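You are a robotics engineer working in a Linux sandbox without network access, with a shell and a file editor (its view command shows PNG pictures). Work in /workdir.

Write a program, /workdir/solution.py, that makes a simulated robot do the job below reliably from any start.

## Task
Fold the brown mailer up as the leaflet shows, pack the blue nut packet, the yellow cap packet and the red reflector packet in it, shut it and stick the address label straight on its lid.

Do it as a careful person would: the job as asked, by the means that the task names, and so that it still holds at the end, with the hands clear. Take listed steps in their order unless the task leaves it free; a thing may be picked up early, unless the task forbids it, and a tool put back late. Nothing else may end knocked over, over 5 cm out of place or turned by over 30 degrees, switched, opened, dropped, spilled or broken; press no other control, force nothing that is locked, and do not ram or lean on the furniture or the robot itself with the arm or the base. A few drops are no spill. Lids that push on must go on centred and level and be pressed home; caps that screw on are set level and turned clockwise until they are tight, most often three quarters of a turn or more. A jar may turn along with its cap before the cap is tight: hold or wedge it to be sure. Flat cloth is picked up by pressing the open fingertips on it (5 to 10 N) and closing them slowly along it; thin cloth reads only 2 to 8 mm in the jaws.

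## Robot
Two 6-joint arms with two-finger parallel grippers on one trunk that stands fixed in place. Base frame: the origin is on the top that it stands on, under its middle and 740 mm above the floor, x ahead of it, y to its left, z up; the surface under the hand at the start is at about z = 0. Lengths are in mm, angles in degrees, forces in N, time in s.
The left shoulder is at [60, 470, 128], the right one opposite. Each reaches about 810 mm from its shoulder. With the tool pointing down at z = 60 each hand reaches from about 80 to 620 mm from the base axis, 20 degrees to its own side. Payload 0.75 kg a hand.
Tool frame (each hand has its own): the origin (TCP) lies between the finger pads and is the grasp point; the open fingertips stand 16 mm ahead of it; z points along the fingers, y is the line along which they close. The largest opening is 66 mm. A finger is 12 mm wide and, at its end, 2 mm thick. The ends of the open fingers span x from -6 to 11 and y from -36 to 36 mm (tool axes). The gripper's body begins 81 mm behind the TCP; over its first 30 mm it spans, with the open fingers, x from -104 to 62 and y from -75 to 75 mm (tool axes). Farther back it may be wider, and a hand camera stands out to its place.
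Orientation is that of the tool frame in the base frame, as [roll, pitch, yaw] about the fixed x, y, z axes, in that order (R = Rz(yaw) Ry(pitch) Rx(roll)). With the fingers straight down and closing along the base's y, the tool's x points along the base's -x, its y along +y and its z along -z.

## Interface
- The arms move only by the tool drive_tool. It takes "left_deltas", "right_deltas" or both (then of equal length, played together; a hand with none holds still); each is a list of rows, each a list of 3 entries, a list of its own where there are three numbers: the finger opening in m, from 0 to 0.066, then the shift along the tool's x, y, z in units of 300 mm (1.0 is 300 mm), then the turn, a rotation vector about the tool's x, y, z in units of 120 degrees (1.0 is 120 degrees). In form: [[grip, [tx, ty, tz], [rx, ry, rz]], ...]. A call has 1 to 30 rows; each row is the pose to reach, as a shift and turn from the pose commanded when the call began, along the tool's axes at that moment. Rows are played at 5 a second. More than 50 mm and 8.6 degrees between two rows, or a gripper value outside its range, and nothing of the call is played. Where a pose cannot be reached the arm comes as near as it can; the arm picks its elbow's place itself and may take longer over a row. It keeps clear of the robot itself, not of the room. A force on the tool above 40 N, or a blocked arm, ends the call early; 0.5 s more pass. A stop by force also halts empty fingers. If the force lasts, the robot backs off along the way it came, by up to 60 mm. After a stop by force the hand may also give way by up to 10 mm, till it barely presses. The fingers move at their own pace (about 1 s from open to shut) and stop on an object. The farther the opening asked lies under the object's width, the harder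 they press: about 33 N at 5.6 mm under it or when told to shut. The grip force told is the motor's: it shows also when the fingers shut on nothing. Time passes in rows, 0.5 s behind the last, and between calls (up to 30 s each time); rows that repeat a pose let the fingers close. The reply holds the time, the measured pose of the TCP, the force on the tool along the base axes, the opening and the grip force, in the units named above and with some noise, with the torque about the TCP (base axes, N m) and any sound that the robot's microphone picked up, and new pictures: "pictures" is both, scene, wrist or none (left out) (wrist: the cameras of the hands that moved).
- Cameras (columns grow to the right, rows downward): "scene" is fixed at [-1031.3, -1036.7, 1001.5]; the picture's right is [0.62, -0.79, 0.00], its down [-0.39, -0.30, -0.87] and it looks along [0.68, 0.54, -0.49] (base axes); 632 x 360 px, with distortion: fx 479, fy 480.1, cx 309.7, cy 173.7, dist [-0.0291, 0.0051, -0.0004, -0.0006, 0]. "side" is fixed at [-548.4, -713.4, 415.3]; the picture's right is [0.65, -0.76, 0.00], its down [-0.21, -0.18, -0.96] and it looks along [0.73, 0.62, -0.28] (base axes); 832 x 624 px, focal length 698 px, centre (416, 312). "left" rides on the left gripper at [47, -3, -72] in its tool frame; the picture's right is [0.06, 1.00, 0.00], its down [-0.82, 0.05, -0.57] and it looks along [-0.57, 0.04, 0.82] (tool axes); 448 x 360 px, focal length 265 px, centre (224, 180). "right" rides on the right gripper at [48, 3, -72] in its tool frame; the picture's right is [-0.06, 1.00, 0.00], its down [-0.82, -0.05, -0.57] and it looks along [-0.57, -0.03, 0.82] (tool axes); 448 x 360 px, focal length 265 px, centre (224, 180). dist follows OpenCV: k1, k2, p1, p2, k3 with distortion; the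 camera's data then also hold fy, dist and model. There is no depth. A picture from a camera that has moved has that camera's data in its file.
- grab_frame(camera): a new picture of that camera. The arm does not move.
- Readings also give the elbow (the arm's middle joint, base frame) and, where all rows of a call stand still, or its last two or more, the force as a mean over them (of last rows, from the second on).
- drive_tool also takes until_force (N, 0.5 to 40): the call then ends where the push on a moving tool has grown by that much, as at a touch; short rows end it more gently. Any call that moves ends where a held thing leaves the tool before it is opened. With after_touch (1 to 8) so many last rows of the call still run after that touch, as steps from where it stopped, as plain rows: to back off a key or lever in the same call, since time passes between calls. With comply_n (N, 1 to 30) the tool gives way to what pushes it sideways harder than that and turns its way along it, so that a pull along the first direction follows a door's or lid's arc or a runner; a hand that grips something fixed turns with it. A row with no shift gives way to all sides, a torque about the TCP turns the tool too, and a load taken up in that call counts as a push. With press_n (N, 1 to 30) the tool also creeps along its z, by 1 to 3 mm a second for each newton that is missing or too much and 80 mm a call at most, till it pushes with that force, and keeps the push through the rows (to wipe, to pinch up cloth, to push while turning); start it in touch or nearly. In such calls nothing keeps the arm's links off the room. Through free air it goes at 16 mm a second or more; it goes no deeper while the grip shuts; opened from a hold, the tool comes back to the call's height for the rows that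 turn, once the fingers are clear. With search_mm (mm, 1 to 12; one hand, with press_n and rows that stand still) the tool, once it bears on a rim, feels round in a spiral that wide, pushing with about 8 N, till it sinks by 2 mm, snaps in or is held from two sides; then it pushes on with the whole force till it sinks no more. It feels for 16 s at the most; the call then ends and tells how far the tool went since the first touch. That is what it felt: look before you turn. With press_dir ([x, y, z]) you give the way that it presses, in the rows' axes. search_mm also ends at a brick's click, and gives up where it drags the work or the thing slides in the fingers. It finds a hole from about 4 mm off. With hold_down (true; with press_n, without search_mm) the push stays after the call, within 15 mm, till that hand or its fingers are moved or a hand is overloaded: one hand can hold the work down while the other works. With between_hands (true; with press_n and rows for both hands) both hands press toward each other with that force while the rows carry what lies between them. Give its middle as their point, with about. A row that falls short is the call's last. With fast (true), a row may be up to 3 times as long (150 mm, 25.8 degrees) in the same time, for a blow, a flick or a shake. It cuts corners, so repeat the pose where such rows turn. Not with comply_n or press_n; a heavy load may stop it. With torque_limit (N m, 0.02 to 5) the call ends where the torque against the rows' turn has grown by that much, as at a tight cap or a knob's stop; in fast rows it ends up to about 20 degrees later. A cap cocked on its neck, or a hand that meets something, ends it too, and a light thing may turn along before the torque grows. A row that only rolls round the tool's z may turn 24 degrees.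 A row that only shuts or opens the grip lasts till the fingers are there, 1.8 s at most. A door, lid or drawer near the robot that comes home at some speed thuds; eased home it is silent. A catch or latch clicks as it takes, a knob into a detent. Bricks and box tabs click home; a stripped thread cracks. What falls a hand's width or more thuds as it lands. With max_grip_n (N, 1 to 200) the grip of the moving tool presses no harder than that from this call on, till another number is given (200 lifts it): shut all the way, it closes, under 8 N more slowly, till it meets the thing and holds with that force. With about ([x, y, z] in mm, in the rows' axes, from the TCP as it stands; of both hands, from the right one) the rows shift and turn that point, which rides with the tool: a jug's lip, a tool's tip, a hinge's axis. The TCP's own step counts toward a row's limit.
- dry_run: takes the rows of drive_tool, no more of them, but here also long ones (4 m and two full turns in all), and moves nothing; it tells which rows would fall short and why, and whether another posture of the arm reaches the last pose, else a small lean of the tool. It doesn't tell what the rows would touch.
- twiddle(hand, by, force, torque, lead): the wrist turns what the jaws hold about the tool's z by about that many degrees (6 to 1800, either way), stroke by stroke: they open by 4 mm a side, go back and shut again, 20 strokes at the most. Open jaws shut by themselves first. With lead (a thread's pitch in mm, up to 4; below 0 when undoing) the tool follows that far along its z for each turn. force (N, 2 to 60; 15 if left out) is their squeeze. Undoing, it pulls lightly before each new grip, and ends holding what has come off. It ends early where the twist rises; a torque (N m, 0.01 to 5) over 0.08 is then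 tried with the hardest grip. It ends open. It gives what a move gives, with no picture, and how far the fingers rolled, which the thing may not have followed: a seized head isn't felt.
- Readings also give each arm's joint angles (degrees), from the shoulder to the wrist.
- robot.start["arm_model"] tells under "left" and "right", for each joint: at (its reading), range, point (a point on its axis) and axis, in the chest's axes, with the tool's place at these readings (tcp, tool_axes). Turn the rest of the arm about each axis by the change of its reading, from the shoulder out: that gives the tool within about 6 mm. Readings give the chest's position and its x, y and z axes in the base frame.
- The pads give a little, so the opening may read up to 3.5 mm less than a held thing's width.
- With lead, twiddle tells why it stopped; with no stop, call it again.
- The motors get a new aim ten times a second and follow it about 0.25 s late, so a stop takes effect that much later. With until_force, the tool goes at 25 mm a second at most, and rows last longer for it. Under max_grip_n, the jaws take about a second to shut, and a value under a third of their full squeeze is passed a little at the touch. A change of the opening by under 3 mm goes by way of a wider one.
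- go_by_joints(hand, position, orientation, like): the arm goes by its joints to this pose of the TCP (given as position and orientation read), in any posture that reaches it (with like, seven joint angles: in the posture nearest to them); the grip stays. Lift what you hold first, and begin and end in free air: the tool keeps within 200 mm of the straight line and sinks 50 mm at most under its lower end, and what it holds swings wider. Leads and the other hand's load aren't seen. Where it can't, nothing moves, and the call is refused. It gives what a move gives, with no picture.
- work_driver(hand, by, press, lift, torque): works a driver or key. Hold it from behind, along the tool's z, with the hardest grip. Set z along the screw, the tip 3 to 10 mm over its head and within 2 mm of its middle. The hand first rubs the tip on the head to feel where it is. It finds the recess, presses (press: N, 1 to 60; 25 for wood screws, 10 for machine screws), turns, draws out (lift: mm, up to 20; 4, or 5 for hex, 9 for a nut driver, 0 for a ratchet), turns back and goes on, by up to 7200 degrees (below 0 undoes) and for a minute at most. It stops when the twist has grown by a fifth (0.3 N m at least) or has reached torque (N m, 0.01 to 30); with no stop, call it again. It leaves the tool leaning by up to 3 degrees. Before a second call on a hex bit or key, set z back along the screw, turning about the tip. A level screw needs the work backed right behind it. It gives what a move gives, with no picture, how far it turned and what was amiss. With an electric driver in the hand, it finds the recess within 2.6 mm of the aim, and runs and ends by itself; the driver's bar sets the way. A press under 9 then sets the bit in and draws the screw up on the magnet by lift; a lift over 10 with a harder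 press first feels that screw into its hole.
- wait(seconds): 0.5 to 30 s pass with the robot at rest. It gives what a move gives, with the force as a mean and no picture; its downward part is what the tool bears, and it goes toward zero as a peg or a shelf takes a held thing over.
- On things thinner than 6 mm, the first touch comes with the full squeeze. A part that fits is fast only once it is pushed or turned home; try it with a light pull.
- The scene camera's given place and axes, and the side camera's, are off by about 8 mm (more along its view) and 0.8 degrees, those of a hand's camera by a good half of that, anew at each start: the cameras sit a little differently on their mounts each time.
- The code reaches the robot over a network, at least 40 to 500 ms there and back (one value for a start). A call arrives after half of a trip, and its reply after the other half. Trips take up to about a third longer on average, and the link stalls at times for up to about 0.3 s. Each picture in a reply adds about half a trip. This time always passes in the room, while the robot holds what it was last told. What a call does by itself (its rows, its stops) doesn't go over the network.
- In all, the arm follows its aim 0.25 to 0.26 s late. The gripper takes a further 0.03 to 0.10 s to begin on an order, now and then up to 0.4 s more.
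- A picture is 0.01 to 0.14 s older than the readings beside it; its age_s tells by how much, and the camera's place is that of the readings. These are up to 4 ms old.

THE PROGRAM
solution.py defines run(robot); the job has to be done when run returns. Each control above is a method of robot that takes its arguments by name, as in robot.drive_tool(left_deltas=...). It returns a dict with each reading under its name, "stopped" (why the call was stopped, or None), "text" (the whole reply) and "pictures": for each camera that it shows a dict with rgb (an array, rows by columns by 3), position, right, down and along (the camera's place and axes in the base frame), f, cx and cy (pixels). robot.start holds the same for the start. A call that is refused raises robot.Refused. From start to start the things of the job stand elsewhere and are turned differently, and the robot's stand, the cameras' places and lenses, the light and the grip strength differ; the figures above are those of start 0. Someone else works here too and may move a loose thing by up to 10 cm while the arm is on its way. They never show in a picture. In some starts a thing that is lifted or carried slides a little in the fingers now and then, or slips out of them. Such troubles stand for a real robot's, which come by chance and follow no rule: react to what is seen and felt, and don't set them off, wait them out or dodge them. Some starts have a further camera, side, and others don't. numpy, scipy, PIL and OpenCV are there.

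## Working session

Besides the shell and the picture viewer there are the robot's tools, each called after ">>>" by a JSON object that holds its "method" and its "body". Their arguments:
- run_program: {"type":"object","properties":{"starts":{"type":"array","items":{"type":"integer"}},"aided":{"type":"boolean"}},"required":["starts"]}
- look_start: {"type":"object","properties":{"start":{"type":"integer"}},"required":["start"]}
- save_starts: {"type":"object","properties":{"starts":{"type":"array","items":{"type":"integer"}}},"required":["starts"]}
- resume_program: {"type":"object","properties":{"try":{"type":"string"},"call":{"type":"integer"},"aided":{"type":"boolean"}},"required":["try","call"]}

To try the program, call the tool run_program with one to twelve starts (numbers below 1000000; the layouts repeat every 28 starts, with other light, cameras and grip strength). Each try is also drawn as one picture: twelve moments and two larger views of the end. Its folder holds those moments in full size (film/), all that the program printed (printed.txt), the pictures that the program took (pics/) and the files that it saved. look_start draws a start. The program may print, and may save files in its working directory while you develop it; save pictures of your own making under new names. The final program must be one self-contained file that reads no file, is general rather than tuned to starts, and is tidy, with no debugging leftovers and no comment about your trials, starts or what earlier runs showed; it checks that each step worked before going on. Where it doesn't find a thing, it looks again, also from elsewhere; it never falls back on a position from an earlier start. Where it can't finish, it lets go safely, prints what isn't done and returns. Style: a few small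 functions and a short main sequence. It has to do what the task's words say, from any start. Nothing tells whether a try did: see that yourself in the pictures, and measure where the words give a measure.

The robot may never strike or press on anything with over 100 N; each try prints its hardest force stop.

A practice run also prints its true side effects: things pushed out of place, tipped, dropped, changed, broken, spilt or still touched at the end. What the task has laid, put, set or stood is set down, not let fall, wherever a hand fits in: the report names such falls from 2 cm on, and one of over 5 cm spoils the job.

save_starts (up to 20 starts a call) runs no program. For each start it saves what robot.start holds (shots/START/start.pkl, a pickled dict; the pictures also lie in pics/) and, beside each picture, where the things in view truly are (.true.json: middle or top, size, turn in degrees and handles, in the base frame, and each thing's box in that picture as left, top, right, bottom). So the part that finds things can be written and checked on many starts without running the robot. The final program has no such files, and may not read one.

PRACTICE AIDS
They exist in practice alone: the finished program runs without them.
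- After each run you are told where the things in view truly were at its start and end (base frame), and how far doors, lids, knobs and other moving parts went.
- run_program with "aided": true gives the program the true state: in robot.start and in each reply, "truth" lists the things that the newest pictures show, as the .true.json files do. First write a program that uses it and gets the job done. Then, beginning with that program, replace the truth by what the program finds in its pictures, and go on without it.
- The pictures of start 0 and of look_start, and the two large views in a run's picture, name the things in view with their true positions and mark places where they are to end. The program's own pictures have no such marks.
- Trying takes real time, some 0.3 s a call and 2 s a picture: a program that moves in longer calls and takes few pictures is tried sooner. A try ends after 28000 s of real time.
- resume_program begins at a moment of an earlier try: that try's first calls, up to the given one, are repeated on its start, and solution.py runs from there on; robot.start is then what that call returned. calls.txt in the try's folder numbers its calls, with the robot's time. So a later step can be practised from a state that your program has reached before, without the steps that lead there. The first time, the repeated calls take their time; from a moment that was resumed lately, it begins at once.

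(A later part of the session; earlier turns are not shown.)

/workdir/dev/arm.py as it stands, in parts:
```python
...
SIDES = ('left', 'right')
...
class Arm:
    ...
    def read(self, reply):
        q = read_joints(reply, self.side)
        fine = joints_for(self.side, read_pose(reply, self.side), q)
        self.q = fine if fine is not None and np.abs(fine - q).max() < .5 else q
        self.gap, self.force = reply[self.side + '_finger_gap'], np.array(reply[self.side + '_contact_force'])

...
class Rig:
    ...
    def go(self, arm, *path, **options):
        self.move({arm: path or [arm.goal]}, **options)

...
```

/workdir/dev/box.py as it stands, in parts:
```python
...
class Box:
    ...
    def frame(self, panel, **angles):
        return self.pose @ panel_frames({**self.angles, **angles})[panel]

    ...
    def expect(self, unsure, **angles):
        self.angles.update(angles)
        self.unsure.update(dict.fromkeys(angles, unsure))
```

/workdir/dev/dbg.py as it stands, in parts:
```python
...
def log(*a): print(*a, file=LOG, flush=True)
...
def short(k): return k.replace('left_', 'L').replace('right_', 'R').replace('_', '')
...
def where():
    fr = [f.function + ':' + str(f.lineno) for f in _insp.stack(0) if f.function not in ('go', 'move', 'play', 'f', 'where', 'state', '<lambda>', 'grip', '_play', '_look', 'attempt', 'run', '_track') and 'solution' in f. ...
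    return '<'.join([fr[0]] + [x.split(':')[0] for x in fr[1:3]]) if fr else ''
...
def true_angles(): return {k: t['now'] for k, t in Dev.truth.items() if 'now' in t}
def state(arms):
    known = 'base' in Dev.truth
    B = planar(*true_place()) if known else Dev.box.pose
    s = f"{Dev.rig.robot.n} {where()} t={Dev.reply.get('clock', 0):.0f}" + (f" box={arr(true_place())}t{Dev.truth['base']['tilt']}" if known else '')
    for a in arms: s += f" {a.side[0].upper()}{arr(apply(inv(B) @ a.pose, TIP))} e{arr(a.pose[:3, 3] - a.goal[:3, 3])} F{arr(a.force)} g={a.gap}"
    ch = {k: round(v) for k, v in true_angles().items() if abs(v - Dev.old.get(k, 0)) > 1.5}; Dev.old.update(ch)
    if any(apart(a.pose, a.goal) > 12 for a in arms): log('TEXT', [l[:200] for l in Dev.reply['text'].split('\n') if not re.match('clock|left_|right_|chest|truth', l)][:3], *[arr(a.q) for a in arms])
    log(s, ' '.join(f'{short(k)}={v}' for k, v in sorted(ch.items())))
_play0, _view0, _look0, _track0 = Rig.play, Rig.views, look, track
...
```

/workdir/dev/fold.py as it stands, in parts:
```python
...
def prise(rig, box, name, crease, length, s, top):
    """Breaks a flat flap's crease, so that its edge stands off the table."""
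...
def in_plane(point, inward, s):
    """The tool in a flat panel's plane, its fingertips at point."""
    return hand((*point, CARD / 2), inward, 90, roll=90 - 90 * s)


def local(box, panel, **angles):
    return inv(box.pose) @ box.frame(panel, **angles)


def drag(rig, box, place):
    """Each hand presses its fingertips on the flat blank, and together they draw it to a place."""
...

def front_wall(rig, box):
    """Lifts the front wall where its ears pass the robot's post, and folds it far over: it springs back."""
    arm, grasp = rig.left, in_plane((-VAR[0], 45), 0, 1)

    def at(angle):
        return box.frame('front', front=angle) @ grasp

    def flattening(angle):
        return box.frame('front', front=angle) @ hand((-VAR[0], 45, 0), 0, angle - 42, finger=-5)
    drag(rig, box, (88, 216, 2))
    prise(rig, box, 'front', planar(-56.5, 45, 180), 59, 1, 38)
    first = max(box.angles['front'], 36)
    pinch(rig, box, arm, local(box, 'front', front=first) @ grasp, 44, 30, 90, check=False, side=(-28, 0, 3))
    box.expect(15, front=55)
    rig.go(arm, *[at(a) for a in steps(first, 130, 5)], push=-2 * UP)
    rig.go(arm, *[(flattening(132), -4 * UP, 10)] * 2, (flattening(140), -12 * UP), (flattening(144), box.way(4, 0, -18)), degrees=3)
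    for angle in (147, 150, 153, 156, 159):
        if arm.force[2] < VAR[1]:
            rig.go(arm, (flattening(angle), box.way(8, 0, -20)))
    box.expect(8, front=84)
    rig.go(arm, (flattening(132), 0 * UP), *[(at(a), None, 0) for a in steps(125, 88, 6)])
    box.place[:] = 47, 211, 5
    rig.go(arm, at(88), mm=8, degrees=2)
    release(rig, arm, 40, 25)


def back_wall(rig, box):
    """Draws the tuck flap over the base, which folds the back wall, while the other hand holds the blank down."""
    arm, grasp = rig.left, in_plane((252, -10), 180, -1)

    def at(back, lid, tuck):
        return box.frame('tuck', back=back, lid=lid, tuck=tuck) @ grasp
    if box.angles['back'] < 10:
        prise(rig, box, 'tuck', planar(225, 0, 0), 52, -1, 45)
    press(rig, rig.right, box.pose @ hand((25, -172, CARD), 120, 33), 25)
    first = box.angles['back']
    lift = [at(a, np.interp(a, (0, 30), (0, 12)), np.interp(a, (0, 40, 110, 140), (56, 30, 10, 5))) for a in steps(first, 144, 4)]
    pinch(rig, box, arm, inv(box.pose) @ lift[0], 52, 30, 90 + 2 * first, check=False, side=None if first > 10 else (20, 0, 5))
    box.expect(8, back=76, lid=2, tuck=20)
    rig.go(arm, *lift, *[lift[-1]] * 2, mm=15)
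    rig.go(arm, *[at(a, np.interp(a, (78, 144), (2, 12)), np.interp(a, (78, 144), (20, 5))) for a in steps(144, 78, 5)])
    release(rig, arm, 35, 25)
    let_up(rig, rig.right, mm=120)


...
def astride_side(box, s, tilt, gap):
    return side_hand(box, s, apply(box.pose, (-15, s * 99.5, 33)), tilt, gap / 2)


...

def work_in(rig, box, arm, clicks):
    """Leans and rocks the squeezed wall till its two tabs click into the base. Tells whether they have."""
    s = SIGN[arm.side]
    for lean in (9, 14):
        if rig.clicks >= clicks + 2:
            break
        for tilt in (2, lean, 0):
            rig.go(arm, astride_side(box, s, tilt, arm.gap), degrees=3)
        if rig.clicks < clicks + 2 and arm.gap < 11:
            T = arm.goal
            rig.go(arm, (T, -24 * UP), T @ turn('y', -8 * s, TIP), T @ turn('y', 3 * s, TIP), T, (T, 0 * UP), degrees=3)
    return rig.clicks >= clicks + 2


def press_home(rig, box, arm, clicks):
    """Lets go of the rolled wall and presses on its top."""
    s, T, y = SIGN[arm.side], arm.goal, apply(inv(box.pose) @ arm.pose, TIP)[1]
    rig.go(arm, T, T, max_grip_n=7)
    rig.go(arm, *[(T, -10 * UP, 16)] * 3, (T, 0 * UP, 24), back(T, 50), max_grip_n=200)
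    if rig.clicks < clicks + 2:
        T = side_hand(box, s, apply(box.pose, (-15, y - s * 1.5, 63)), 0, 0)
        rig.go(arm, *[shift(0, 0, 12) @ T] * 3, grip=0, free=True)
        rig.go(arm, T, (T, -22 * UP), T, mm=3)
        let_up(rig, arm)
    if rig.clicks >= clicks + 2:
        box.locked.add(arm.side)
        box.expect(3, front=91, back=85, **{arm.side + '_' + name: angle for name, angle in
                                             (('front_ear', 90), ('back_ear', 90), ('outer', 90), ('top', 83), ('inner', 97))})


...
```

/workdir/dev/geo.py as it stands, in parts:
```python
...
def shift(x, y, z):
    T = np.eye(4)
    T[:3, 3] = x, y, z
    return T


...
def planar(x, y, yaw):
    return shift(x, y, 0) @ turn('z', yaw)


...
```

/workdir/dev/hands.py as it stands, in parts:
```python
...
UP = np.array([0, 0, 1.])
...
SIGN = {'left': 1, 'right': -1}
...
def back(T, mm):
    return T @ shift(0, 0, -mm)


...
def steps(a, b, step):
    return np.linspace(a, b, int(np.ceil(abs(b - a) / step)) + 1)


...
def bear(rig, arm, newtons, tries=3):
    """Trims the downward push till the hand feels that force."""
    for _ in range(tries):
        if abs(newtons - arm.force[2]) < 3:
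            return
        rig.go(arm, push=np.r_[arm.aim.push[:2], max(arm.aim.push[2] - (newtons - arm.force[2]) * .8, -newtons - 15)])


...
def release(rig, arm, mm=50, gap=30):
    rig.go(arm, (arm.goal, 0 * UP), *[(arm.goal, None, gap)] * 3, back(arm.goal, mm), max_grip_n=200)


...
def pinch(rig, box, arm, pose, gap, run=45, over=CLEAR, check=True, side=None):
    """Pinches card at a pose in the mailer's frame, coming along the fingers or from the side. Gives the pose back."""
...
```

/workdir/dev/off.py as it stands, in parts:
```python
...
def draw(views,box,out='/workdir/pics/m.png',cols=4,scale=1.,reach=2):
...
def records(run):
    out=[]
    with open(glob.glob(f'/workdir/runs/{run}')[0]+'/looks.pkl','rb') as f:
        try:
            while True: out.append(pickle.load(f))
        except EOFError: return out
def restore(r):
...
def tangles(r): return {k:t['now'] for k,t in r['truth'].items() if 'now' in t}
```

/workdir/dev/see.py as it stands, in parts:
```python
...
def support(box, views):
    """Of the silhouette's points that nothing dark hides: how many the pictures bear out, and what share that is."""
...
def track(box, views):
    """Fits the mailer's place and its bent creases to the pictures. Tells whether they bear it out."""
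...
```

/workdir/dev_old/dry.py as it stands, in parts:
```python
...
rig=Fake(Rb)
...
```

```bash
cd /workdir; python3 - <<'E'
exec(open('dev/off.py').read())
R=records('051_start12')
r=R[-1]
for k,t in r['truth'].items():
    if k in('base','right_top','right_inner','right_front_ear','right_back_ear','front'): print(k,t)
print(list(r['truth']))
E
cat runs/051_start12/printed.txt | tail; sed -n '/^== front wall/,/^== back wall/p' runs/051_start12/log.txt | cut -c1-170 | tail -22
```

```text
base {'name': 'brown mailer', 'centre': [218.0, 231.0, 2.0], 'size': [196.0, 113.0, 3.0], 'yaw': -98.0, 'tilt': 0, 'foot_top_z': [0.0, 3.0]}
right_back_ear {'name': 'brown mailer right back ear', 'centre': [254.0, 126.0, 38.0], 'handles': [[236.0, 125.0, 45.0]], 'moves': 'turns', 'axis': [-0.5, 0.07, -0.86], 'pivot': [277.0, 127.0, 28.0], 'now': 80.0, 'shut_open': [90.0, 0.0]}
right_top {'name': 'brown mailer right wall top', 'centre': [198.0, 75.0, 21.0], 'moves': 'turns', 'axis': [-0.99, 0.13, 0.0], 'pivot': [198.0, 77.0, 18.0], 'now': 40.3, 'shut_open': [90.0, 0.0]}
front {'name': 'brown mailer front wall', 'centre': [158.0, 239.0, 30.0], 'moves': 'turns', 'axis': [0.13, 0.99, 0.0], 'pivot': [162.0, 238.0, 2.0], 'now': 81.5, 'shut_open': [90.0, 0.0]}
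right_inner {'name': 'brown mailer right inner wall', 'centre': [199.0, 88.0, 49.0], 'handles': [[201.0, 98.0, 67.0]], 'moves': 'turns', 'axis': [-0.99, 0.13, 0.0], 'pivot': [197.0, 73.0, 23.0], 'now': 63.7, 'shut_open': [90.0, 0.0]}
right_front_ear {'name': 'brown mailer right front ear', 'centre': [170.0, 139.0, 33.0], 'handles': [[189.0, 135.0, 32.0]], 'moves': 'turns', 'axis': [-0.15, 0.02, 0.99], 'pivot': [145.0, 145.0, 31.0], 'now': 85.7, 'shut_open': [90.0, 0.0]}
['base', 'blue_nut_packet', 'inside', 'yellow_cap_packet', 'red_reflector_packet', 'address_label', 'tuck', 'label_feeder', 'mailer_leaflet', 'lid', 'left_wing', 'right_wing', 'back', 'left_back_ear', 'right_back_ear', 'spares_board', 'left_top', 'left_inner', 'left_outer', 'left_front_ear', 'right_outer', 'right_top', 'front', 'right_inner', 'right_front_ear']
VAR (102, 30)
158 LOOK approach:853<pinch<grab_front lr BAD 243/0.73 238/0.80 223/0.62 4.1s err=[2.6 1.5 0.2] front=87(83) Rfrontear=0(-8)
163 LOOK approach:853<pinch<grab_front lr BAD 332/0.77 236/0.77 186/0.61 4.3s err=[2.0 1.3 0.2] front=87(83) Rfrontear=0(-8)
FAILED right wall
done 3 ['right ears'] cpu 31
101 bear:790<lever<prise t=218 box=[79 219 -3]t0 L[-78 47 20] e[-2 0 0] F[-5 0 22] g=57.7 
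102 lever:933<prise<front_wall t=220 box=[79 219 -3]t0 L[-77 46 21] e[-2 -1 -0] F[-4 3 24] g=57.5 front=42
103 lever:935<prise<front_wall t=222 box=[80 220 -3]t0 L[-83 46 13] e[-2 0 1] F[-4 -2 10] g=56.2 front=22
104 lever:938<prise<front_wall t=225 box=[84 220 -3]t0 L[-86 46 60] e[1 0 -1] F[0 1 -2] g=66.0 front=20
105 LOOK prise:952<front_wall lr ok 383/0.94 0.2s err=[2.0 1.5 0.0] 
106 travel:781<pinch<front_wall t=229 box=[84 220 -3]t0 L[-119 48 46] e[1 2 -0] F[-1 0 2] g=43.9 
107 pinch:867<front_wall t=231 box=[84 220 -3]t0 L[-91 47 26] e[1 0 -2] F[-2 -1 -2] g=43.9 
108 pinch:868<front_wall t=233 box=[87 219 -3]t1 L[-93 48 26] e[1 0 -2] F[-2 -2 1] g=2.9 front=29
109 front_wall:1005 t=238 box=[91 217 -2]t0 L[-28 47 37] e[4 -3 1] F[2 -1 6] g=2.6 front=128 Lfrontear=-21
110 front_wall:1006 t=240 box=[102 215 -3]t0 L[-29 51 22] e[4 0 -3] F[-2 0 7] g=10.7 front=134 Lfrontear=-9
111 front_wall:1009 t=241 box=[102 215 -3]t0 L[-27 51 20] e[5 0 -4] F[-5 2 12] g=12.2 front=139 Rfrontear=-3
112 front_wall:1009 t=242 box=[102 215 -3]t0 L[-25 51 19] e[5 0 -3] F[-4 3 15] g=12.5 front=141 Lfrontear=-11 Rfrontear=-8
113 front_wall:1009 t=243 box=[102 215 -3]t0 L[-24 51 17] e[5 0 -3] F[-6 2 15] g=13.3 front=144 Lfrontear=-17 Rfrontear=-16
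114 front_wall:1009 t=244 box=[102 215 -3]t0 L[-23 51 16] e[4 0 -1] F[-3 2 21] g=13.8 Lfrontear=-20 Rfrontear=-19
115 front_wall:1009 t=245 box=[102 215 -3]t0 L[-23 51 15] e[4 0 -0] F[-2 2 26] g=14.3 front=147 Lfrontear=-23 Rfrontear=-22
116 front_wall:1011 t=249 box=[83 213 -3]t5 L[-56 52 46] e[0 -1 -1] F[0 0 -2] g=2.1 back=2 front=84 Lfrontear=12 Rfrontear=-8
117 front_wall:1013 t=251 box=[44 203 5]t5 L[-55 52 47] e[0 -1 -0] F[1 2 -1] g=2.1 Lfrontear=1
118 release:806<front_wall t=253 box=[44 203 5]t0 L[-57 53 85] e[-2 0 -2] F[-1 0 -2] g=25.0 back=0
119 travel:781<watch<inspect t=258 box=[44 203 5]t0 L[161 132 266] e[-1 1 2] F[0 0 -1] g=25.0 
120 watch:836<inspect t=259 box=[44 203 5]t0 L[161 132 266] e[-1 1 2] F[-1 0 -0] g=66.0 
121 LOOK inspect:844 lr ok 454/0.85 0.2s err=[3.4 1.8 -0.4] Rfrontear=0(-8)
== back wall 121
```

```bash
cd /workdir
python3 - <<'E'
import re
p='/workdir/dev/fold.py'; s=open(p).read()
a=s.index('def front_wall'); b=s.index('def back_wall')
s=s[:a]+'''def front_wall(rig, box):
    """Lifts the front wall where its ears pass the robot's post, and folds it far over: it springs back."""
    arm, grasp = rig.left, in_plane((-102, 45), 0, 1)

    def at(angle):
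        return box.frame('front', front=angle) @ grasp
    if box.angles['front'] < 30:
        drag(rig, box, (88, 216, 2))
        prise(rig, box, 'front', planar(-56.5, 45, 180), 59, 1, 38)
    first = max(box.angles['front'], 36)
    pinch(rig, box, arm, local(box, 'front', front=first) @ grasp, 44, 30, 90, check=first > 36, side=(-28, 0, 3) if first < 50 else None)
    box.expect(15, front=55)
    rig.go(arm, *[at(a) for a in steps(first, 130, 5)], push=-3 * UP)
    rig.go(arm, (at(136), -9 * UP), (shift(*at(147)[:3, 3] - at(143)[:3, 3]) @ at(143), -22 * UP), degrees=3)
    bear(rig, arm, VAR[1])
    box.expect(8, front=83, left_front_ear=-6, right_front_ear=-6)
    rig.go(arm, (at(135), -4 * UP), *[at(a) for a in steps(130, 86, 6)])
    box.place[:] = 47, 211, 5
    rig.go(arm, at(86), mm=8, degrees=2)
    release(rig, arm, 40, 25)


'''+s[b:]
s=s.replace("box.expect(8, back=76, lid=2, tuck=20)","box.expect(8, back=74, lid=3, tuck=20, left_back_ear=-4, right_back_ear=-4)")
a=s.index('def work_in'); b=s.index('def press_home')
s=s[:a]+'''def work_in(rig, box, arm, clicks):
    """Leans the squeezed wall to lift its tabs over the base, then strokes it down. Tells whether they have clicked in."""
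    s = SIGN[arm.side]
    for _ in range(2):
        for tilt in (3, 13, 4, -2):
            rig.go(arm, astride_side(box, s, tilt, arm.gap), degrees=3, max_grip_n=14)
        if arm.gap < 10.2:
            break
    for squeeze in (14, 10, 7, 5, 4):
        if rig.clicks >= clicks + 2 or arm.gap > 11:
            break
        rig.go(arm, *[(arm.goal, -1.2 * squeeze * UP)] * 2, max_grip_n=squeeze)
        rig.go(arm, (shift(0, 0, -4) @ arm.goal, -1.5 * squeeze * UP), mm=2)
    rig.go(arm, push=-4 * UP, max_grip_n=14)
    return rig.clicks >= clicks + 2


'''+s[b:]
open(p,'w').write(s)
p='/workdir/dev/dbg.py'; s=open(p).read()
s=s.replace("    log(s, ' '.join(f'{short(k)}={v}' for k, v in sorted(ch.items())))","""    w = where()
    if known and ('work_in' in w or 'press_home' in w):
        A = true_angles(); sd = 'left' if 'left_wall' in w else 'right'; o, t, i = (A[sd + k] for k in ('_outer', '_top', '_inner')); c = np.radians(np.cumsum([o, t, i])); L = np.array([59, 6.7, 60.1])
        ch = {k: v for k, v in ch.items() if k not in (sd + '_outer', sd + '_top', sd + '_inner', 'front', 'back')}
        s += f" o{o} t{t} i{i} tab({98 + L @ np.cos(c):.1f},{1.5 + L @ np.sin(c):.1f}) f{A['front']} b{A['back']}"
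    log(s, ' '.join(f'{short(k)}={v}' for k, v in sorted(ch.items())))""")
open(p,'w').write(s)
E
cat > dev/var.py <<'E'
VAR = (102, 28)
VARS = {}
EXTRA = None
TRIES = 1
E
tail -12 runs/051_start3/log.txt | cut -c1-200; cat runs/051_start3/printed.txt; cat dev/dry.py | head -70
```

```text
159 LOOK inspect:844<approach<pinch lr ok 275/0.80 266/0.76 275/0.80 4.0s err=[0.6 -14.4 0.6] front=86(83) back=76(71) lid=-3(5) Lfrontear=0(-10) Rfrontear=0(-10)
160 travel:781<approach<pinch t=421 box=[41 210 6]t0 L[-64 72 76] e[-1 0 -0] F[0 -1 2] g=35.9 
161 LOOK approach:853<pinch<grab_front lr BAD 178/0.62 148/0.65 178/0.65 4.2s err=[0.6 -14.4 0.6] front=86(83) back=76(71) lid=-3(5) Lfrontear=0(-10) Rfrontear=0(-10)
162 travel:781<watch<inspect t=431 box=[41 210 6]t0 L[162 124 269] e[0 -1 0] F[-1 1 -2] g=35.9 
163 watch:836<inspect<approach t=432 box=[41 210 6]t0 L[163 124 269] e[0 -1 0] F[-1 0 -1] g=65.9 
164 LOOK inspect:844<approach<pinch lr ok 289/0.79 289/0.79 288/0.80 4.0s err=[0.1 -0.3 0.5] front=86(83) back=77(71) lid=-3(5) Lfrontear=0(-10) Rfrontear=0(-10)
165 LOOK inspect:844 lr BAD 281/0.78 278/0.79 279/0.79 4.3s err=[0.1 -0.3 0.5] front=86(83) back=77(71) lid=-3(5) Lfrontear=0(-10) Rfrontear=0(-10)
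166 travel:781<watch<inspect t=445 box=[41 210 6]t0 L[214 128 286] e[0 0 0] F[-2 0 -2] g=65.9 
167 watch:836<inspect t=446 box=[41 210 6]t0 L[214 128 286] e[0 0 0] F[-1 0 -2] g=65.9 
168 travel:781<watch<inspect t=448 box=[41 210 6]t0 R[154 -209 282] e[2 -1 -0] F[-2 -4 -3] g=65.9 
169 watch:836<inspect t=449 box=[41 210 6]t0 R[154 -209 282] e[2 -1 -0] F[-1 -4 -2] g=65.9 
170 LOOK inspect:844 lr ok 255/0.86 0.2s err=[0.6 -0.4 0.4] front=86(83) back=77(71) lid=-3(5) Lfrontear=0(-10) Rfrontear=0(-10)
VAR (102, 28)
125 LOOK approach:853<pinch<grab_front lr BAD 204/0.68 178/0.76 184/0.76 4.1s err=[0.0 -0.1 0.5] lid=1(5) Lfrontear=0(-10) Rfrontear=0(-10)
130 LOOK approach:853<pinch<grab_front lr BAD 185/0.67 166/0.72 186/0.67 4.2s err=[-0.4 -0.0 0.6] front=87(83) lid=1(5) Lfrontear=0(-10) Rfrontear=0(-10)
135 LOOK approach:853<pinch<grab_front lr BAD 181/0.69 169/0.72 198/0.71 3.8s err=[-0.3 -0.2 0.6] front=86(83) lid=1(5) Lfrontear=0(-10) Rfrontear=0(-10)
140 LOOK approach:853<pinch<grab_front lr BAD 179/0.72 176/0.74 190/0.70 4.0s err=[-0.4 -0.3 0.5] front=86(83) back=75(71) lid=0(5) Lfrontear=0(-10) Rfrontear=0(-10)
right ears: the mailer does not stay in place
146 LOOK approach:853<pinch<grab_front lr BAD 178/0.72 175/0.74 181/0.76 4.6s err=[-0.6 -0.1 0.6] front=86(83) back=75(71) lid=-1(5) Lfrontear=0(-10) Rfrontear=0(-10)
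151 LOOK approach:853<pinch<grab_front lr BAD 203/0.66 189/0.67 164/0.71 4.5s err=[-0.2 0.0 0.5] front=86(83) back=76(71) lid=-1(5) Lfrontear=0(-10) Rfrontear=0(-10)
156 LOOK approach:853<pinch<grab_front lr BAD 177/0.72 176/0.72 173/0.74 4.7s err=[0.9 -0.1 0.5] back=76(71) lid=-2(5) Lfrontear=0(-10) Rfrontear=0(-10)
161 LOOK approach:853<pinch<grab_front lr BAD 178/0.62 148/0.65 178/0.65 4.2s err=[0.6 -14.4 0.6] front=86(83) back=76(71) lid=-3(5) Lfrontear=0(-10) Rfrontear=0(-10)
right ears: the mailer does not stay in place
165 LOOK inspect:844 lr BAD 281/0.78 278/0.79 279/0.79 4.3s err=[0.1 -0.3 0.5] front=86(83) back=77(71) lid=-3(5) Lfrontear=0(-10) Rfrontear=0(-10)
FAILED right ears
done 2 ['back wall'] cpu 63
"""dry.py LAYOUTS [function filters]: runs the steps without physics; reports reach and collisions per call."""
import sys,pickle,inspect,json,glob,os
sys.path.insert(0,'/workdir/dev'); os.makedirs('/tmp/dry',exist_ok=True); os.chdir('/tmp/dry')
import numpy as np, chk, types
S=types.ModuleType('S'); src=open('/workdir/solution.py').read(); src=src[:src.index('# ======== dev')]; exec(compile(src,'solution.py','exec'),S.__dict__)
FILT=[a for a in sys.argv[2:]]; seen={}
class Fake(S.Rig):
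    def play(s,tracks,**o):
        s.capped=o.get('max_grip_n',8 if s.capped else 200)<100
        fr=[f for f in inspect.stack(0) if f.filename=='solution.py' and f.function not in('go','move','run','grip','<lambda>')]
        on=not FILT or any(f.function in FILT for f in fr)
        worst={}; qs={a.side:[] for a in tracks}
        for i in range(max(map(len,tracks.values()))):
            for a,t in tracks.items():
                aim=t[min(i,len(t)-1)]; q=S.joints_for(a.side,aim.pose,a.q)
                if q is None: worst[a.side+' UNREACH']=0
                else:
                    if np.abs(q-a.q).max()>25: worst[a.side+' JUMP']=-int(np.abs(q-a.q).max())
                    a.q=q; qs[a.side].append(q)
                a.aim=aim; a.gap=43 if any(f.function=="pack" for f in fr) and aim.grip<5 else max(aim.grip,3)+(17 if s.capped and aim.grip<60 else 0); a.force=-aim.push
            if on and (i%2==0 or i==len(t)-1):
                out,_=chk.check({a.side:(a.goal,a.gap) for a in s.arms},near={a.side:a.q for a in s.arms},lim=8)
                if s.panels:
                    bp=chk.box_parts(s.box.pose,s.box.angles)
                    for a in tracks: out.update(chk.near_pairs(chk.hand_parts(a.goal,a.gap)[0],bp,5,a.side[0].upper()+':'))
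                for k,v in out.items(): worst[k]=min(v,worst.get(k,99))
        s.rows+=i+3.5; s.calls+=1
        if any(f.function=='work_in' for f in fr): s.clicks+=1
        for side,q in qs.items():
            if q:
                q=np.array(q)
                for k,v in (('q5lo',np.abs(q[:,4]).min()-18),('q46',165-np.abs(q[:,[3,5]]).max()),('q5hi',120-q[:,4].max()),('q3lo',q[:,2].min()-34),('q3hi',170-q[:,2].max()),('own',min(np.hypot(*(S.links(side,k)[4][:2,3]-S.SHOULDER[side][:2])) for k in q)-200)):
                    if v<0: worst[side[0]+k]=int(v)
        if on:
            key='<'.join(f'{f.function}:{f.lineno}' for f in fr[:3])
            for k,v in worst.items():
                d=seen.setdefault(key,{}); d[k]=min(d.get(k,(99,)),(v,s.n))
    carry=None; capped=False; panels=False; rows=0; calls=0
    def move(s,paths,grip=None,push=None,mm=30,degrees=6,free=False,**o):
        s.panels=any(f.function in("travel","pack") for f in inspect.stack(0)[:4]); return super().move(paths,grip,push,mm,degrees,False,**o)
    def views(s,*a): s.pics+=len(a); return [None]*len(a)
    def scene(s): pass
    pics=0
def look(rig,box,*a): rig.pics+=len(a or rig.arms); return True
S.look=look; S.calibrate=lambda *a:0; S.support=lambda *a:(99,1)
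for n in (range(28) if sys.argv[1]=='all' else map(int,sys.argv[1].split(','))):
    class Rb: start=pickle.load(open(f'/workdir/shots/{n}/start.pkl','rb'))
    T={t['name']:t for f in glob.glob(f'/workdir/shots/{n}/pics/*.true.json') for t in json.load(open(f))['things']}; m=T['brown mailer']
    chk.place_world(T)
    def search(box,*a): box.place[:]=*m['centre'][:2],(m['yaw']+180)%180-90; return 1
    S.search=search; S.TRUTH=T; S.__dict__['print']=print
    if os.path.exists('/workdir/dev/dryx.py'): exec(open('/workdir/dev/dryx.py').read())
    rig=Fake(Rb); rig.n=n; rig.box=box=S.Box()
    try:
        S.survey(rig,box)
        for name,do,done in S.plan(rig,box):
            if name==os.environ.get('UNTIL'): break
            do(); S.inspect(rig,box)
    except S.Trouble as t: print(n,'TROUBLE',t,[f'{f.function}:{f.lineno}' for f in inspect.trace(0)][-4:])
for k,d in seen.items(): print(k,' '.join(f'{a}={v}'+(f'@{n}' if sys.argv[1]!='0' else '') for a,(v,n) in d.items()))
print('calls',rig.calls,'sim s',round(rig.rows*.2),'pics',rig.pics)
```

```bash
cd /workdir; cat dev/see.py
```

```text
# ---------------------------------------------------------------- seeing

FINGER = np.array([(-2, -.5, 17), (9, -.5, 17), (9, 3.5, 17), (-25, 4, -39), (28, 4, -39), (26, 14, -39), (8, 31, -39), (-25, 6, -60), (10, 31, -60)])


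def white_of(picture):
    """A camera's colour cast, from what is bright and nearly grey in its picture."""
    colour = picture['rgb'].reshape(-1, 3) + 4.
    light = colour.mean(1)
    tint = colour / light[:, None]
    grey = (light > .5 * np.percentile(light, 95)) & (colour.max(1) < 250) & (np.ptp(tint, axis=1) < .25)
    return np.median(tint[grey], 0) if grey.sum() > 500 else np.ones(3)


class View:
    """A picture, and the joints of the arm that carries its camera."""

    def __init__(self, picture, arm=None):
        rgb, self.f, self.centre = picture['rgb'], picture['f'], np.array([picture['cx'], picture['cy']]) - .5
        if picture.get('dist') is not None:
            lens, plain = (np.array([[self.f, 0, self.centre[0]], [0, fy, self.centre[1]], [0, 0, 1]])
                           for fy in (picture.get('fy', self.f), self.f))
            rgb = cv2.undistort(np.ascontiguousarray(rgb), lens, np.array(picture['dist'], float), None, plain)
        self.arm, self.given, self.size = arm, camera_pose(picture), np.array(rgb.shape[1::-1])
        self.q, self.gap = (arm.q, arm.gap) if arm else (None, None)
        white = (arm.white if arm else white_of(picture)).astype(np.float32)
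        self.colour = (cv2.GaussianBlur(rgb.astype(np.float32), (0, 0), .7) + 4) / white
        self.warm = np.log(self.colour[..., 0] / self.colour[..., 2])
        self.light = self.colour.mean(2) / np.percentile(self.colour.mean(2), 95)
        brown = (self.warm > np.maximum(.48 - .6 * self.light, .22)) & (self.light > .12)
        self.card = np.where(brown, 1, np.where(self.light > .42, -1, 0)).astype(np.float32)
        self.open = self.unhidden() if arm else np.ones_like(self.card)
        self.card *= self.open

    def unhidden(self):
        """The mask of what the hand's own fingers leave to be seen."""
        mask = np.ones(self.card.shape, np.float32)
        finger = FINGER + (0, self.gap / 2, 0)
        for points in (finger, finger * (1, -1, 1)):
            cv2.fillConvexPoly(mask, cv2.convexHull(self.project(apply(inv(self.arm.camera), points)).astype(np.int32)), 0)
        return mask

    @property
    def pose(self):
        return self.arm.true(self.q) @ self.arm.camera if self.arm else self.given

    def project(self, points):
        """Pixels of points given in the camera's frame."""
        return points[..., :2] / np.maximum(points[..., 2:], 1.) * self.f + self.centre

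    def pixels(self, points):
        return self.project(apply(inv(self.pose), points))

    def on_level(self, pixels, z):
        """The points at height z that these pixels show."""
        T, xy = self.pose, (np.asarray(pixels, float) - self.centre) / self.f
        rays = np.c_[xy, np.ones(len(xy))] @ T[:3, :3].T
        return T[:3, 3] + rays * (z - T[2, 3]) / np.minimum(rays[:, 2:], -1e-3)


def sample(image, pixels, outside=np.nan):
    p = pixels.reshape(-1, pixels.shape[-2], 2).astype(np.float32)
    return cv2.remap(image, p[..., 0], p[..., 1], cv2.INTER_LINEAR, borderMode=cv2.BORDER_CONSTANT,
                     borderValue=outside).reshape(pixels.shape[:-1])


def across(directions):
    return directions[:, ::-1] * (-1, 1) / np.maximum(np.linalg.norm(directions, axis=1, keepdims=True), 1e-9)


def find_falls(image, light, pixels, normals, reach, least):
    """How far along each normal the image falls by least or more, toward something that is not dark; else NaN."""
    if not len(pixels):
        return np.zeros(0)
    along = np.arange(-reach - 3, reach + 3.1, .5)
    line = pixels[:, None] + normals[:, None] * along[:, None]
    values = sample(image, line)
    real = (values[:, :-12] - values[:, 12:] > least) & (sample(light, line)[:, 12:] > .33)
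    steep = np.nan_to_num(np.where(real, values[:, 4:-8] - values[:, 8:-4], 0))
    best = (steep * (1 - .5 * (along[6:-6] / reach) ** 2)).argmax(1).clip(1, steep.shape[1] - 2)
    a, b, c = (steep[np.arange(len(best)), best + k] for k in (-1, 0, 1))
    found = along[6:-6][best] + (.25 * (a - c) / np.minimum(a - 2 * b + c, -1e-6)).clip(-.5, .5)
    return np.where(b > least / 3, found, np.nan)


def fit(knobs, observe, reaches):
    """Turns the knobs (holder, key, spread) till the model's edges lie on those in the pictures.

    observe(reach) looks for edges within that many pixels and gives a function for their distances from the model.
    Returns how unsure each knob remains."""
    def distances(values):
        for (holder, key, _), value in zip(knobs, values):
            holder[key] = value
        return misfit()
    prior, spread = np.array([(holder[key], sigma) for holder, key, sigma in knobs]).T
    x = prior.copy()
    for reach in reaches:
        misfit = observe(reach)
        r, step = distances(x), np.zeros(len(x))
        J = np.array([distances(x + nudge) - r for nudge in np.eye(len(x)) * .01]).T / .01
        for scale in np.array([1, .5, .3, .2, .2]) * reach:
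            weighted = J.T / (1 + ((r + J @ step) / scale) ** 2) / (2 + reach / 2) ** 2
            H = weighted @ J + np.diag(spread ** -2.)
            step = -np.linalg.solve(H, weighted @ r + (x - prior) / spread ** 2)
        x += step
        distances(x)
    return np.sqrt(np.diag(np.linalg.inv(H)))


def rim_points():
    """Points along both faces' edges of every panel: the panel's number, the point, and the edge's direction."""
    rows = []
    for number, (*_, outline) in enumerate(PANELS.values()):
        for a, b in zip(np.array(outline, float), np.roll(outline, -1, 0)):
            shares = np.linspace(0, 1, int(np.linalg.norm(b - a) / 4) + 2)[:-1]
            rows += [(number, *(a + (b - a) * t), z, *unit(b - a), 0, t > 0) for t in shares for z in (0, CARD)]
    rows = np.array(rows)
    return rows[:, 0].astype(int), rows[:, 1:4], rows[:, 4:7], rows[:, 7] > 0


RIM_PANEL, RIM, RIM_ALONG, RIM_STRAIGHT = rim_points()


def folded(box, points=RIM):
    frames = box.pose @ np.array(list(panel_frames(box.angles).values()))
    return np.einsum('nij,nj->ni', frames[RIM_PANEL, :3, :3], points) + frames[RIM_PANEL, :3, 3]


def silhouette(view, rim, scale):
    """The mask that the mailer covers in a view, from its rim points."""
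    seen = apply(inv(view.pose), rim)
    pixels = (((view.project(seen) + .5) * scale - .5) * 8).clip(-1e5, 1e5).astype(np.int32)
    mask = np.zeros((view.size[::-1] * scale).astype(int), np.uint8)
    for number in range(len(PANELS)):
        points = pixels[(RIM_PANEL == number) & (seen[:, 2] > 20)]
        if len(points) > 2:
            cv2.fillConvexPoly(mask, cv2.convexHull(points), 1, shift=3)
    return mask


def outline(view, box):
    """The rim points that lie on the mailer's silhouette in a view, their pixels and their outward normals."""
    rim = folded(box)
    mask, pixels = silhouette(view, rim, 3), view.pixels(rim)
    normals = across(view.pixels(folded(box, RIM + RIM_ALONG)) - pixels)
    covered = sample(mask, (pixels[:, None] + normals[:, None] * np.array([-4, -.8, .8, 4])[:, None]) * 3 + 1, 1)
    outward = covered[:, 1].astype(int) - covered[:, 2]
    inside = ((pixels > 5) & (pixels < view.size - 6)).all(1) & (apply(inv(view.pose), rim)[:, 2] > 20)
    inside &= sample(view.open, pixels, 0) > .5
    index = np.flatnonzero(RIM_STRAIGHT & inside & (outward != 0) & (np.where(outward > 0, covered[:, 3], covered[:, 0]) == 0))
    return index, pixels[index], normals[index] * outward[index, None]


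def card_edges(box, views, reach):
    matches = []
    for view in views:
        index, pixels, normals = outline(view, box)
        found = find_falls(view.warm, view.light, pixels, normals, reach, .22)
        ok = ~np.isnan(found)
        matches.append((view, index[ok], normals[ok], ((pixels * normals).sum(1) + found)[ok]))

    def misfit():
        rim = folded(box)
        return np.concatenate([(view.pixels(rim[index]) * normals).sum(1) - at for view, index, normals, at in matches])
    return misfit


def finger_rim(gap):
    """Points on the fingers' edges that the hand's camera sees against the room, and their directions (tool frame)."""
    edges = (((5.8, 0, 16.4), (-4.8, 0, 0)), ((9.1, 2.3, 13.4), (9.3, 2.9, -32)), ((-2.9, .3, 12.3), (-16.6, 4.6, -46)))
    rows = np.array([(np.add(start, (0, gap / 2, 0)) + t * np.array(way), way) for start, way in edges for t in np.linspace(0, 1, 12)])
    rows = np.concatenate([rows, rows * (1, -1, 1)])
    return rows[:, 0], rows[:, 1]


def finger_edges(views, reach):
    matches = []
    for view in views:
        points, ways = finger_rim(view.gap)
        middles = np.sign(points[:, 1:2]) * (0, view.gap / 2 + 4, 0)
        pixels, ahead, middles = (view.project(apply(inv(view.arm.camera), p)) for p in (points, points + ways * .01, middles))
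        normals = across(ahead - pixels)
        normals *= np.sign(((pixels - middles) * normals).sum(1, keepdims=True))
        found = find_falls(-view.light, view.light, pixels, normals, reach, .15)
        ok = ~np.isnan(found)
        matches.append((view, points[ok], normals[ok], ((pixels * normals).sum(1) + found)[ok]))
    return lambda: np.concatenate([(view.project(apply(inv(view.arm.camera), points)) * normals).sum(1) - at
                                   for view, points, normals, at in matches])


def knobs_of(values, spreads):
    return [(values, i, spread) for i, spread in enumerate(spreads)]


def calibrate(arms, box, views):
    """Finds the arms' stands, their joints' offsets and their cameras' seats from pictures of the fingers and of the flat blank."""
    def observe(reach):
        card, fingers = card_edges(box, views, reach), finger_edges(views, 3)
        return lambda: np.r_[card(), fingers() * (2 + reach / 2) / 3]
    seats = [knob for arm in arms for knob in knobs_of(arm.seat, (4, 4, 7, .5, .5, .5))]
    joints = [knob for arm in arms
              for knob in knobs_of(arm.offsets, (.7, .6, .5, 2.5, 2, 2.5)) + knobs_of(arm.stand, (4.5, 2, 1.5, .4, .45))]
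    fit(seats, lambda reach: finger_edges(views, reach), (30, 15, 6, 3))
    for arm in arms:
        arm.seat[3:] = 0
    fit(seats + joints + knobs_of(box.place, (20, 20, 2)), observe, (40, 30, 20, 12, 6, 3, 3))


def likely_places(box, views, reach, turn_reach):
    """The places nearby at which the box covers the most card and the least background, the best first."""
    rim = apply(inv(box.pose), folded(box))
    middles = np.array([rim[RIM_PANEL == number].mean(0) for number in range(len(PANELS))])
    body = (.75 * rim + .25 * middles[RIM_PANEL])[::13]
    shifts = np.mgrid[-reach:reach:35j, -reach:reach:35j].reshape(2, -1).T + box.place[:2]
    turns = box.place[2] + np.linspace(-turn_reach, turn_reach, 45)
    scores = np.zeros((len(turns), len(shifts)))
    for view in views:
        card = cv2.GaussianBlur(np.minimum(view.card, .4), (0, 0), 2)
        for row, yaw in zip(scores, turns):
            row += sample(card, view.pixels(apply(turn('z', yaw), body) + np.c_[shifts, 0 * shifts[:, 0]][:, None]), 0).mean(1)
    best = scores.max(1)
    peaks = [i for i in np.argsort(-best) if best[i] == best[max(i - 2, 0):i + 3].max()]
    return [np.r_[shifts[scores[i].argmax()], turns[i]] for i in peaks[:6]]


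def search(box, views, reach, turn_reach):
    """Puts the box at the place nearby that the pictures bear out best."""
    tried = []
    for box.place[:] in likely_places(box, views, reach, turn_reach):
        fit(knobs_of(box.place, (15, 15, 8)), lambda r: card_edges(box, views, r), (16, 10, 6, 3))
        hits, share = support(box, views)
        tried.append((hits * share, share, *box.place))
    _, share, *box.place[:] = max(tried)
    return share


def support(box, views):
    """Of the silhouette's points that nothing dark hides: how many the pictures bear out, and what share that is."""
    hits = shown = 0
    for view in views:
        _, pixels, normals = outline(view, box)
        if len(pixels):
            hit = ~np.isnan(find_falls(view.warm, view.light, pixels, normals, 2, .22))
            clear = sample(np.abs(view.card), pixels[:, None] + normals[:, None] * np.array([[-3], [3]]), 0).min(1) > .9
            hits, shown = hits + hit.sum(), shown + (hit | clear).sum()
    return hits, hits / max(shown, 1)


def track(box, views):
    """Fits the mailer's place and its bent creases to the pictures. Tells whether they bear it out."""
    bent = [(box.angles, name, spread) for name, spread in box.unsure.items()]
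    unsure = fit(knobs_of(box.place, (8, 8, 3)) + bent, lambda reach: card_edges(box, views, reach), (20, 12, 7, 4, 3))
    hits, share = support(box, views)
    if hits < 40 or share < .8:
        return False
    box.unsure.update(zip(box.unsure, np.maximum(unsure[3:], 3)))
    return True


def scan(box, views, name):
    """Gives a crease that angle at which the mailer covers the most card and the least background."""
    expected, scores = box.angles[name], {}
    for box.angles[name] in [expected, *range(0, 111, 6)]:
        rim = folded(box)
        cover = sum((silhouette(view, rim, 1) * view.card).sum() for view in views)
        scores[box.angles[name]] = cover - 8 * abs(box.angles[name] - expected)
    box.angles[name] = float(max(scores, key=scores.get))


class Slab:
    """A packet or the label: its size, its hue (None for white), and its top's middle, turn and dip within a frame."""

    def __init__(self, name, size, hue=None):
        self.name, self.size, self.hue = name, np.array(size, float), hue
        self.frame, self.place = np.eye(4), np.zeros(5)

    @property
    def pose(self):
        return self.frame @ shift(*self.place[:3]) @ turn('z', self.place[3]) @ turn('y', self.place[4])

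    @property
    def corners(self):
        return np.array([(x, y, z) for x in (-.5, .5) for y in (-.5, .5) for z in (0, -1)]) * self.size

    def put(self, pose):
        self.frame, self.place[:] = np.eye(4), (*pose[:3, 3], np.degrees(np.arctan2(pose[1, 0], pose[0, 0])), 0)

    def likeness(self, view):
        """For each pixel, from 0 to 1, how much it has this thing's colour."""
        hue, saturation, _ = cv2.split(cv2.cvtColor(view.colour / 255, cv2.COLOR_RGB2HSV))
        if self.hue is None:
            return cv2.morphologyEx(view.light.clip(0, 1) * (1.3 - saturation / .27).clip(0, 1), cv2.MORPH_CLOSE, np.ones((5, 5)))
        middle, spread, vivid = self.hue
        return ((2 - np.abs((hue - middle + 180) % 360 - 180) / spread).clip(0, 1) * ((saturation - vivid) / .25 + .5).clip(0, 1)
                * (view.light / .1 - 1).clip(0, 1))

    def edges(self, view):
        """Points on its silhouette (its own frame), their pixels and their outward normals."""
        ring = self.corners[cv2.convexHull(view.pixels(apply(self.pose, self.corners)).astype(np.float32), returnPoints=False)[:, 0]]
        rows = np.array([(a + (b - a) * t, (b - a) / 100) for a, b in zip(ring, np.roll(ring, -1, 0))
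                         for t in np.linspace(0, 1, int(np.linalg.norm(b - a) / 4) + 2)[1:-1]]).reshape(-1, 2, 3)
        pixels, ahead = (view.pixels(apply(self.pose, points)) for points in (rows[:, 0], rows.sum(1)))
        shown = (sample(view.open, pixels, 0) > .5) & ((pixels > 5) & (pixels < view.size - 6)).all(1)
        return rows[shown, 0], pixels[shown], -across(ahead - pixels)[shown]


def follow(thing, view, spreads=(8, 8, 6, 8, .01), reaches=(14, 9, 5, 3)):
    """Fits a slab to its edges in a picture. Tells whether the picture bears it out."""
    def observe(reach):
        points, pixels, normals = thing.edges(view)
        found = find_falls(likeness, view.open, pixels, normals, reach, .25)
        ok = ~np.isnan(found)
        at = ((pixels * normals).sum(1) + found)[ok]
        observe.hits = ok
        return lambda: (view.pixels(apply(thing.pose, points[ok])) * normals[ok]).sum(1) - at
    likeness, before = thing.likeness(view), thing.place.copy()
    if len(thing.edges(view)[0]) > 20:
        fit(knobs_of(thing.place, spreads), observe, reaches)
        observe(2)
        if observe.hits.sum() > max(20, .6 * len(observe.hits)):
            return True
    thing.place[:] = before
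    return False


def spot(thing, view, level):
    """Seeks a slab whose top lies about at this level, all over a picture. Tells whether it is there."""
    ground = np.dstack([*np.mgrid[-80:400:2., -420:200:2.], np.full((240, 310), level - thing.size[2] / 3)])
    plan_view = sample(thing.likeness(view) * view.open, view.pixels(ground), 0)
    patch, best = np.dstack([*np.mgrid[-58:59:2., -58:59:2.], np.zeros((59, 59))]), []
    for yaw in range(-60, 120, 9):
        outside = (np.abs(apply(turn('z', -yaw), patch)) - thing.size / 2)[..., :2].max(2)
        own = (outside < -1) if thing.hue is None else (outside > -5) & (outside < 3)
        other = (outside > 2) & (outside < 8) if thing.hue is None else (outside > 7) & (outside < 12) | (outside < -9)
        score = cv2.filter2D(plan_view, -1, own / own.sum() - other / other.sum())
        best.append((score.max(), *ground.reshape(-1, 3)[score.argmax(), :2], yaw))
    score, x, y, yaw = max(best)
    thing.put(shift(x, y, level) @ turn('z', yaw))
    return score > .15 and follow(thing, view)
```

```bash
cd /workdir; cat > dev/t.py <<'E'
exec(open('/workdir/dev/off.py').read())
for st in (3,12,9,20,11):
    out=[]
    for r in records(f'051_start{st}'):
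        if r['kind']!='look' or r['n']<115: continue
        arms,views,box=restore(r); tr=tangles(r)
        for w in('front','back'):
            for s in SIDES:
                k=f'{s}_{w}_ear'
                if box.angles[w]>40 and k not in box.unsure: box.expect(8,**{k:-5})
        ok=track(box,views); h,sh=support(box,views)
        out.append(f"{r['n']}:{sh:.2f}")
        if sh<.85: out.append('('+' '.join(f'{k}={v:.0f}/{tr[k]:.0f}' for k,v in box.angles.items() if abs(v-tr[k])>4)+f" t{r['truth']['base']['tilt']})")
    print(st,' '.join(out[:26]))
E
python3 dev/t.py
```

```text
3 123:0.89 125:0.89 128:0.89 130:0.89 133:0.86 135:0.93 138:0.87 140:0.90 143:0.86 144:0.85 (front=88/83 lid=-1/5 t0) 146:0.88 149:0.86 151:0.86 154:0.86 156:0.81 (back=76/71 lid=-2/5 t0) 159:0.87 161:0.82 (back=76/71 lid=-3/5 t0) 164:0.87 165:0.88 170:0.87
12 121:0.88 123:0.95 138:0.87 156:0.84 ( t0) 158:0.82 (front=89/83 left_front_ear=-3/1 t0) 161:0.84 ( t0) 163:0.86 166:0.89 168:0.84 (front=89/83 left_front_ear=-3/1 t0) 175:0.86 190:0.93 195:0.97 197:0.94 256:0.93 258:0.94 318:0.61 (back=86/60 left_front_ear=-4/1 left_back_ear=-6/1 right_back_ear=88/80 right_outer=35/16 right_top=78/40 right_inner=44/64 t0)
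9 115:1.00 132:0.88 134:0.94 141:0.87 156:0.94 158:0.89 163:0.88 173:0.94
20 117:0.99 119:1.00 132:1.00 149:0.87 151:0.94 158:0.87 173:0.95 175:0.90 180:0.89 190:0.95
11 122:0.05 (front=55/88 left_front_ear=-5/0 right_front_ear=-5/0 t0) 136:1.00 148:0.99 164:0.98 166:0.99 178:0.97 194:0.88 196:0.99 203:0.86 206:0.83 (left_front_ear=-4/0 right_back_ear=-6/-1 t0) 209:0.97 223:0.95 225:0.90 230:0.91 239:0.95
```

```bash
cd /workdir; cat > dev/t.py <<'E'
exec(open('/workdir/dev/off.py').read())
r=[r for r in records('051_start3') if r['n']==156][0]
arms,views,box=restore(r); tr=tangles(r)
for k in ('left_front_ear','right_front_ear','left_back_ear','right_back_ear'): box.expect(8,**{k:-5})
print(track(box,views),support(box,views),{k:(round(v),tr[k]) for k,v in box.angles.items() if abs(v-tr[k])>1.5})
draw(views,box,cols=2,scale=1.8)
E
python3 dev/t.py
```

```text
True (np.int64(195), np.float64(0.8091286307053942)) {'back': (76, 71.3), 'lid': (-2, 4.9), 'tuck': (23, 19.8), 'left_front_ear': (-11, -9.5), 'left_back_ear': (-5, -1.2)}
```

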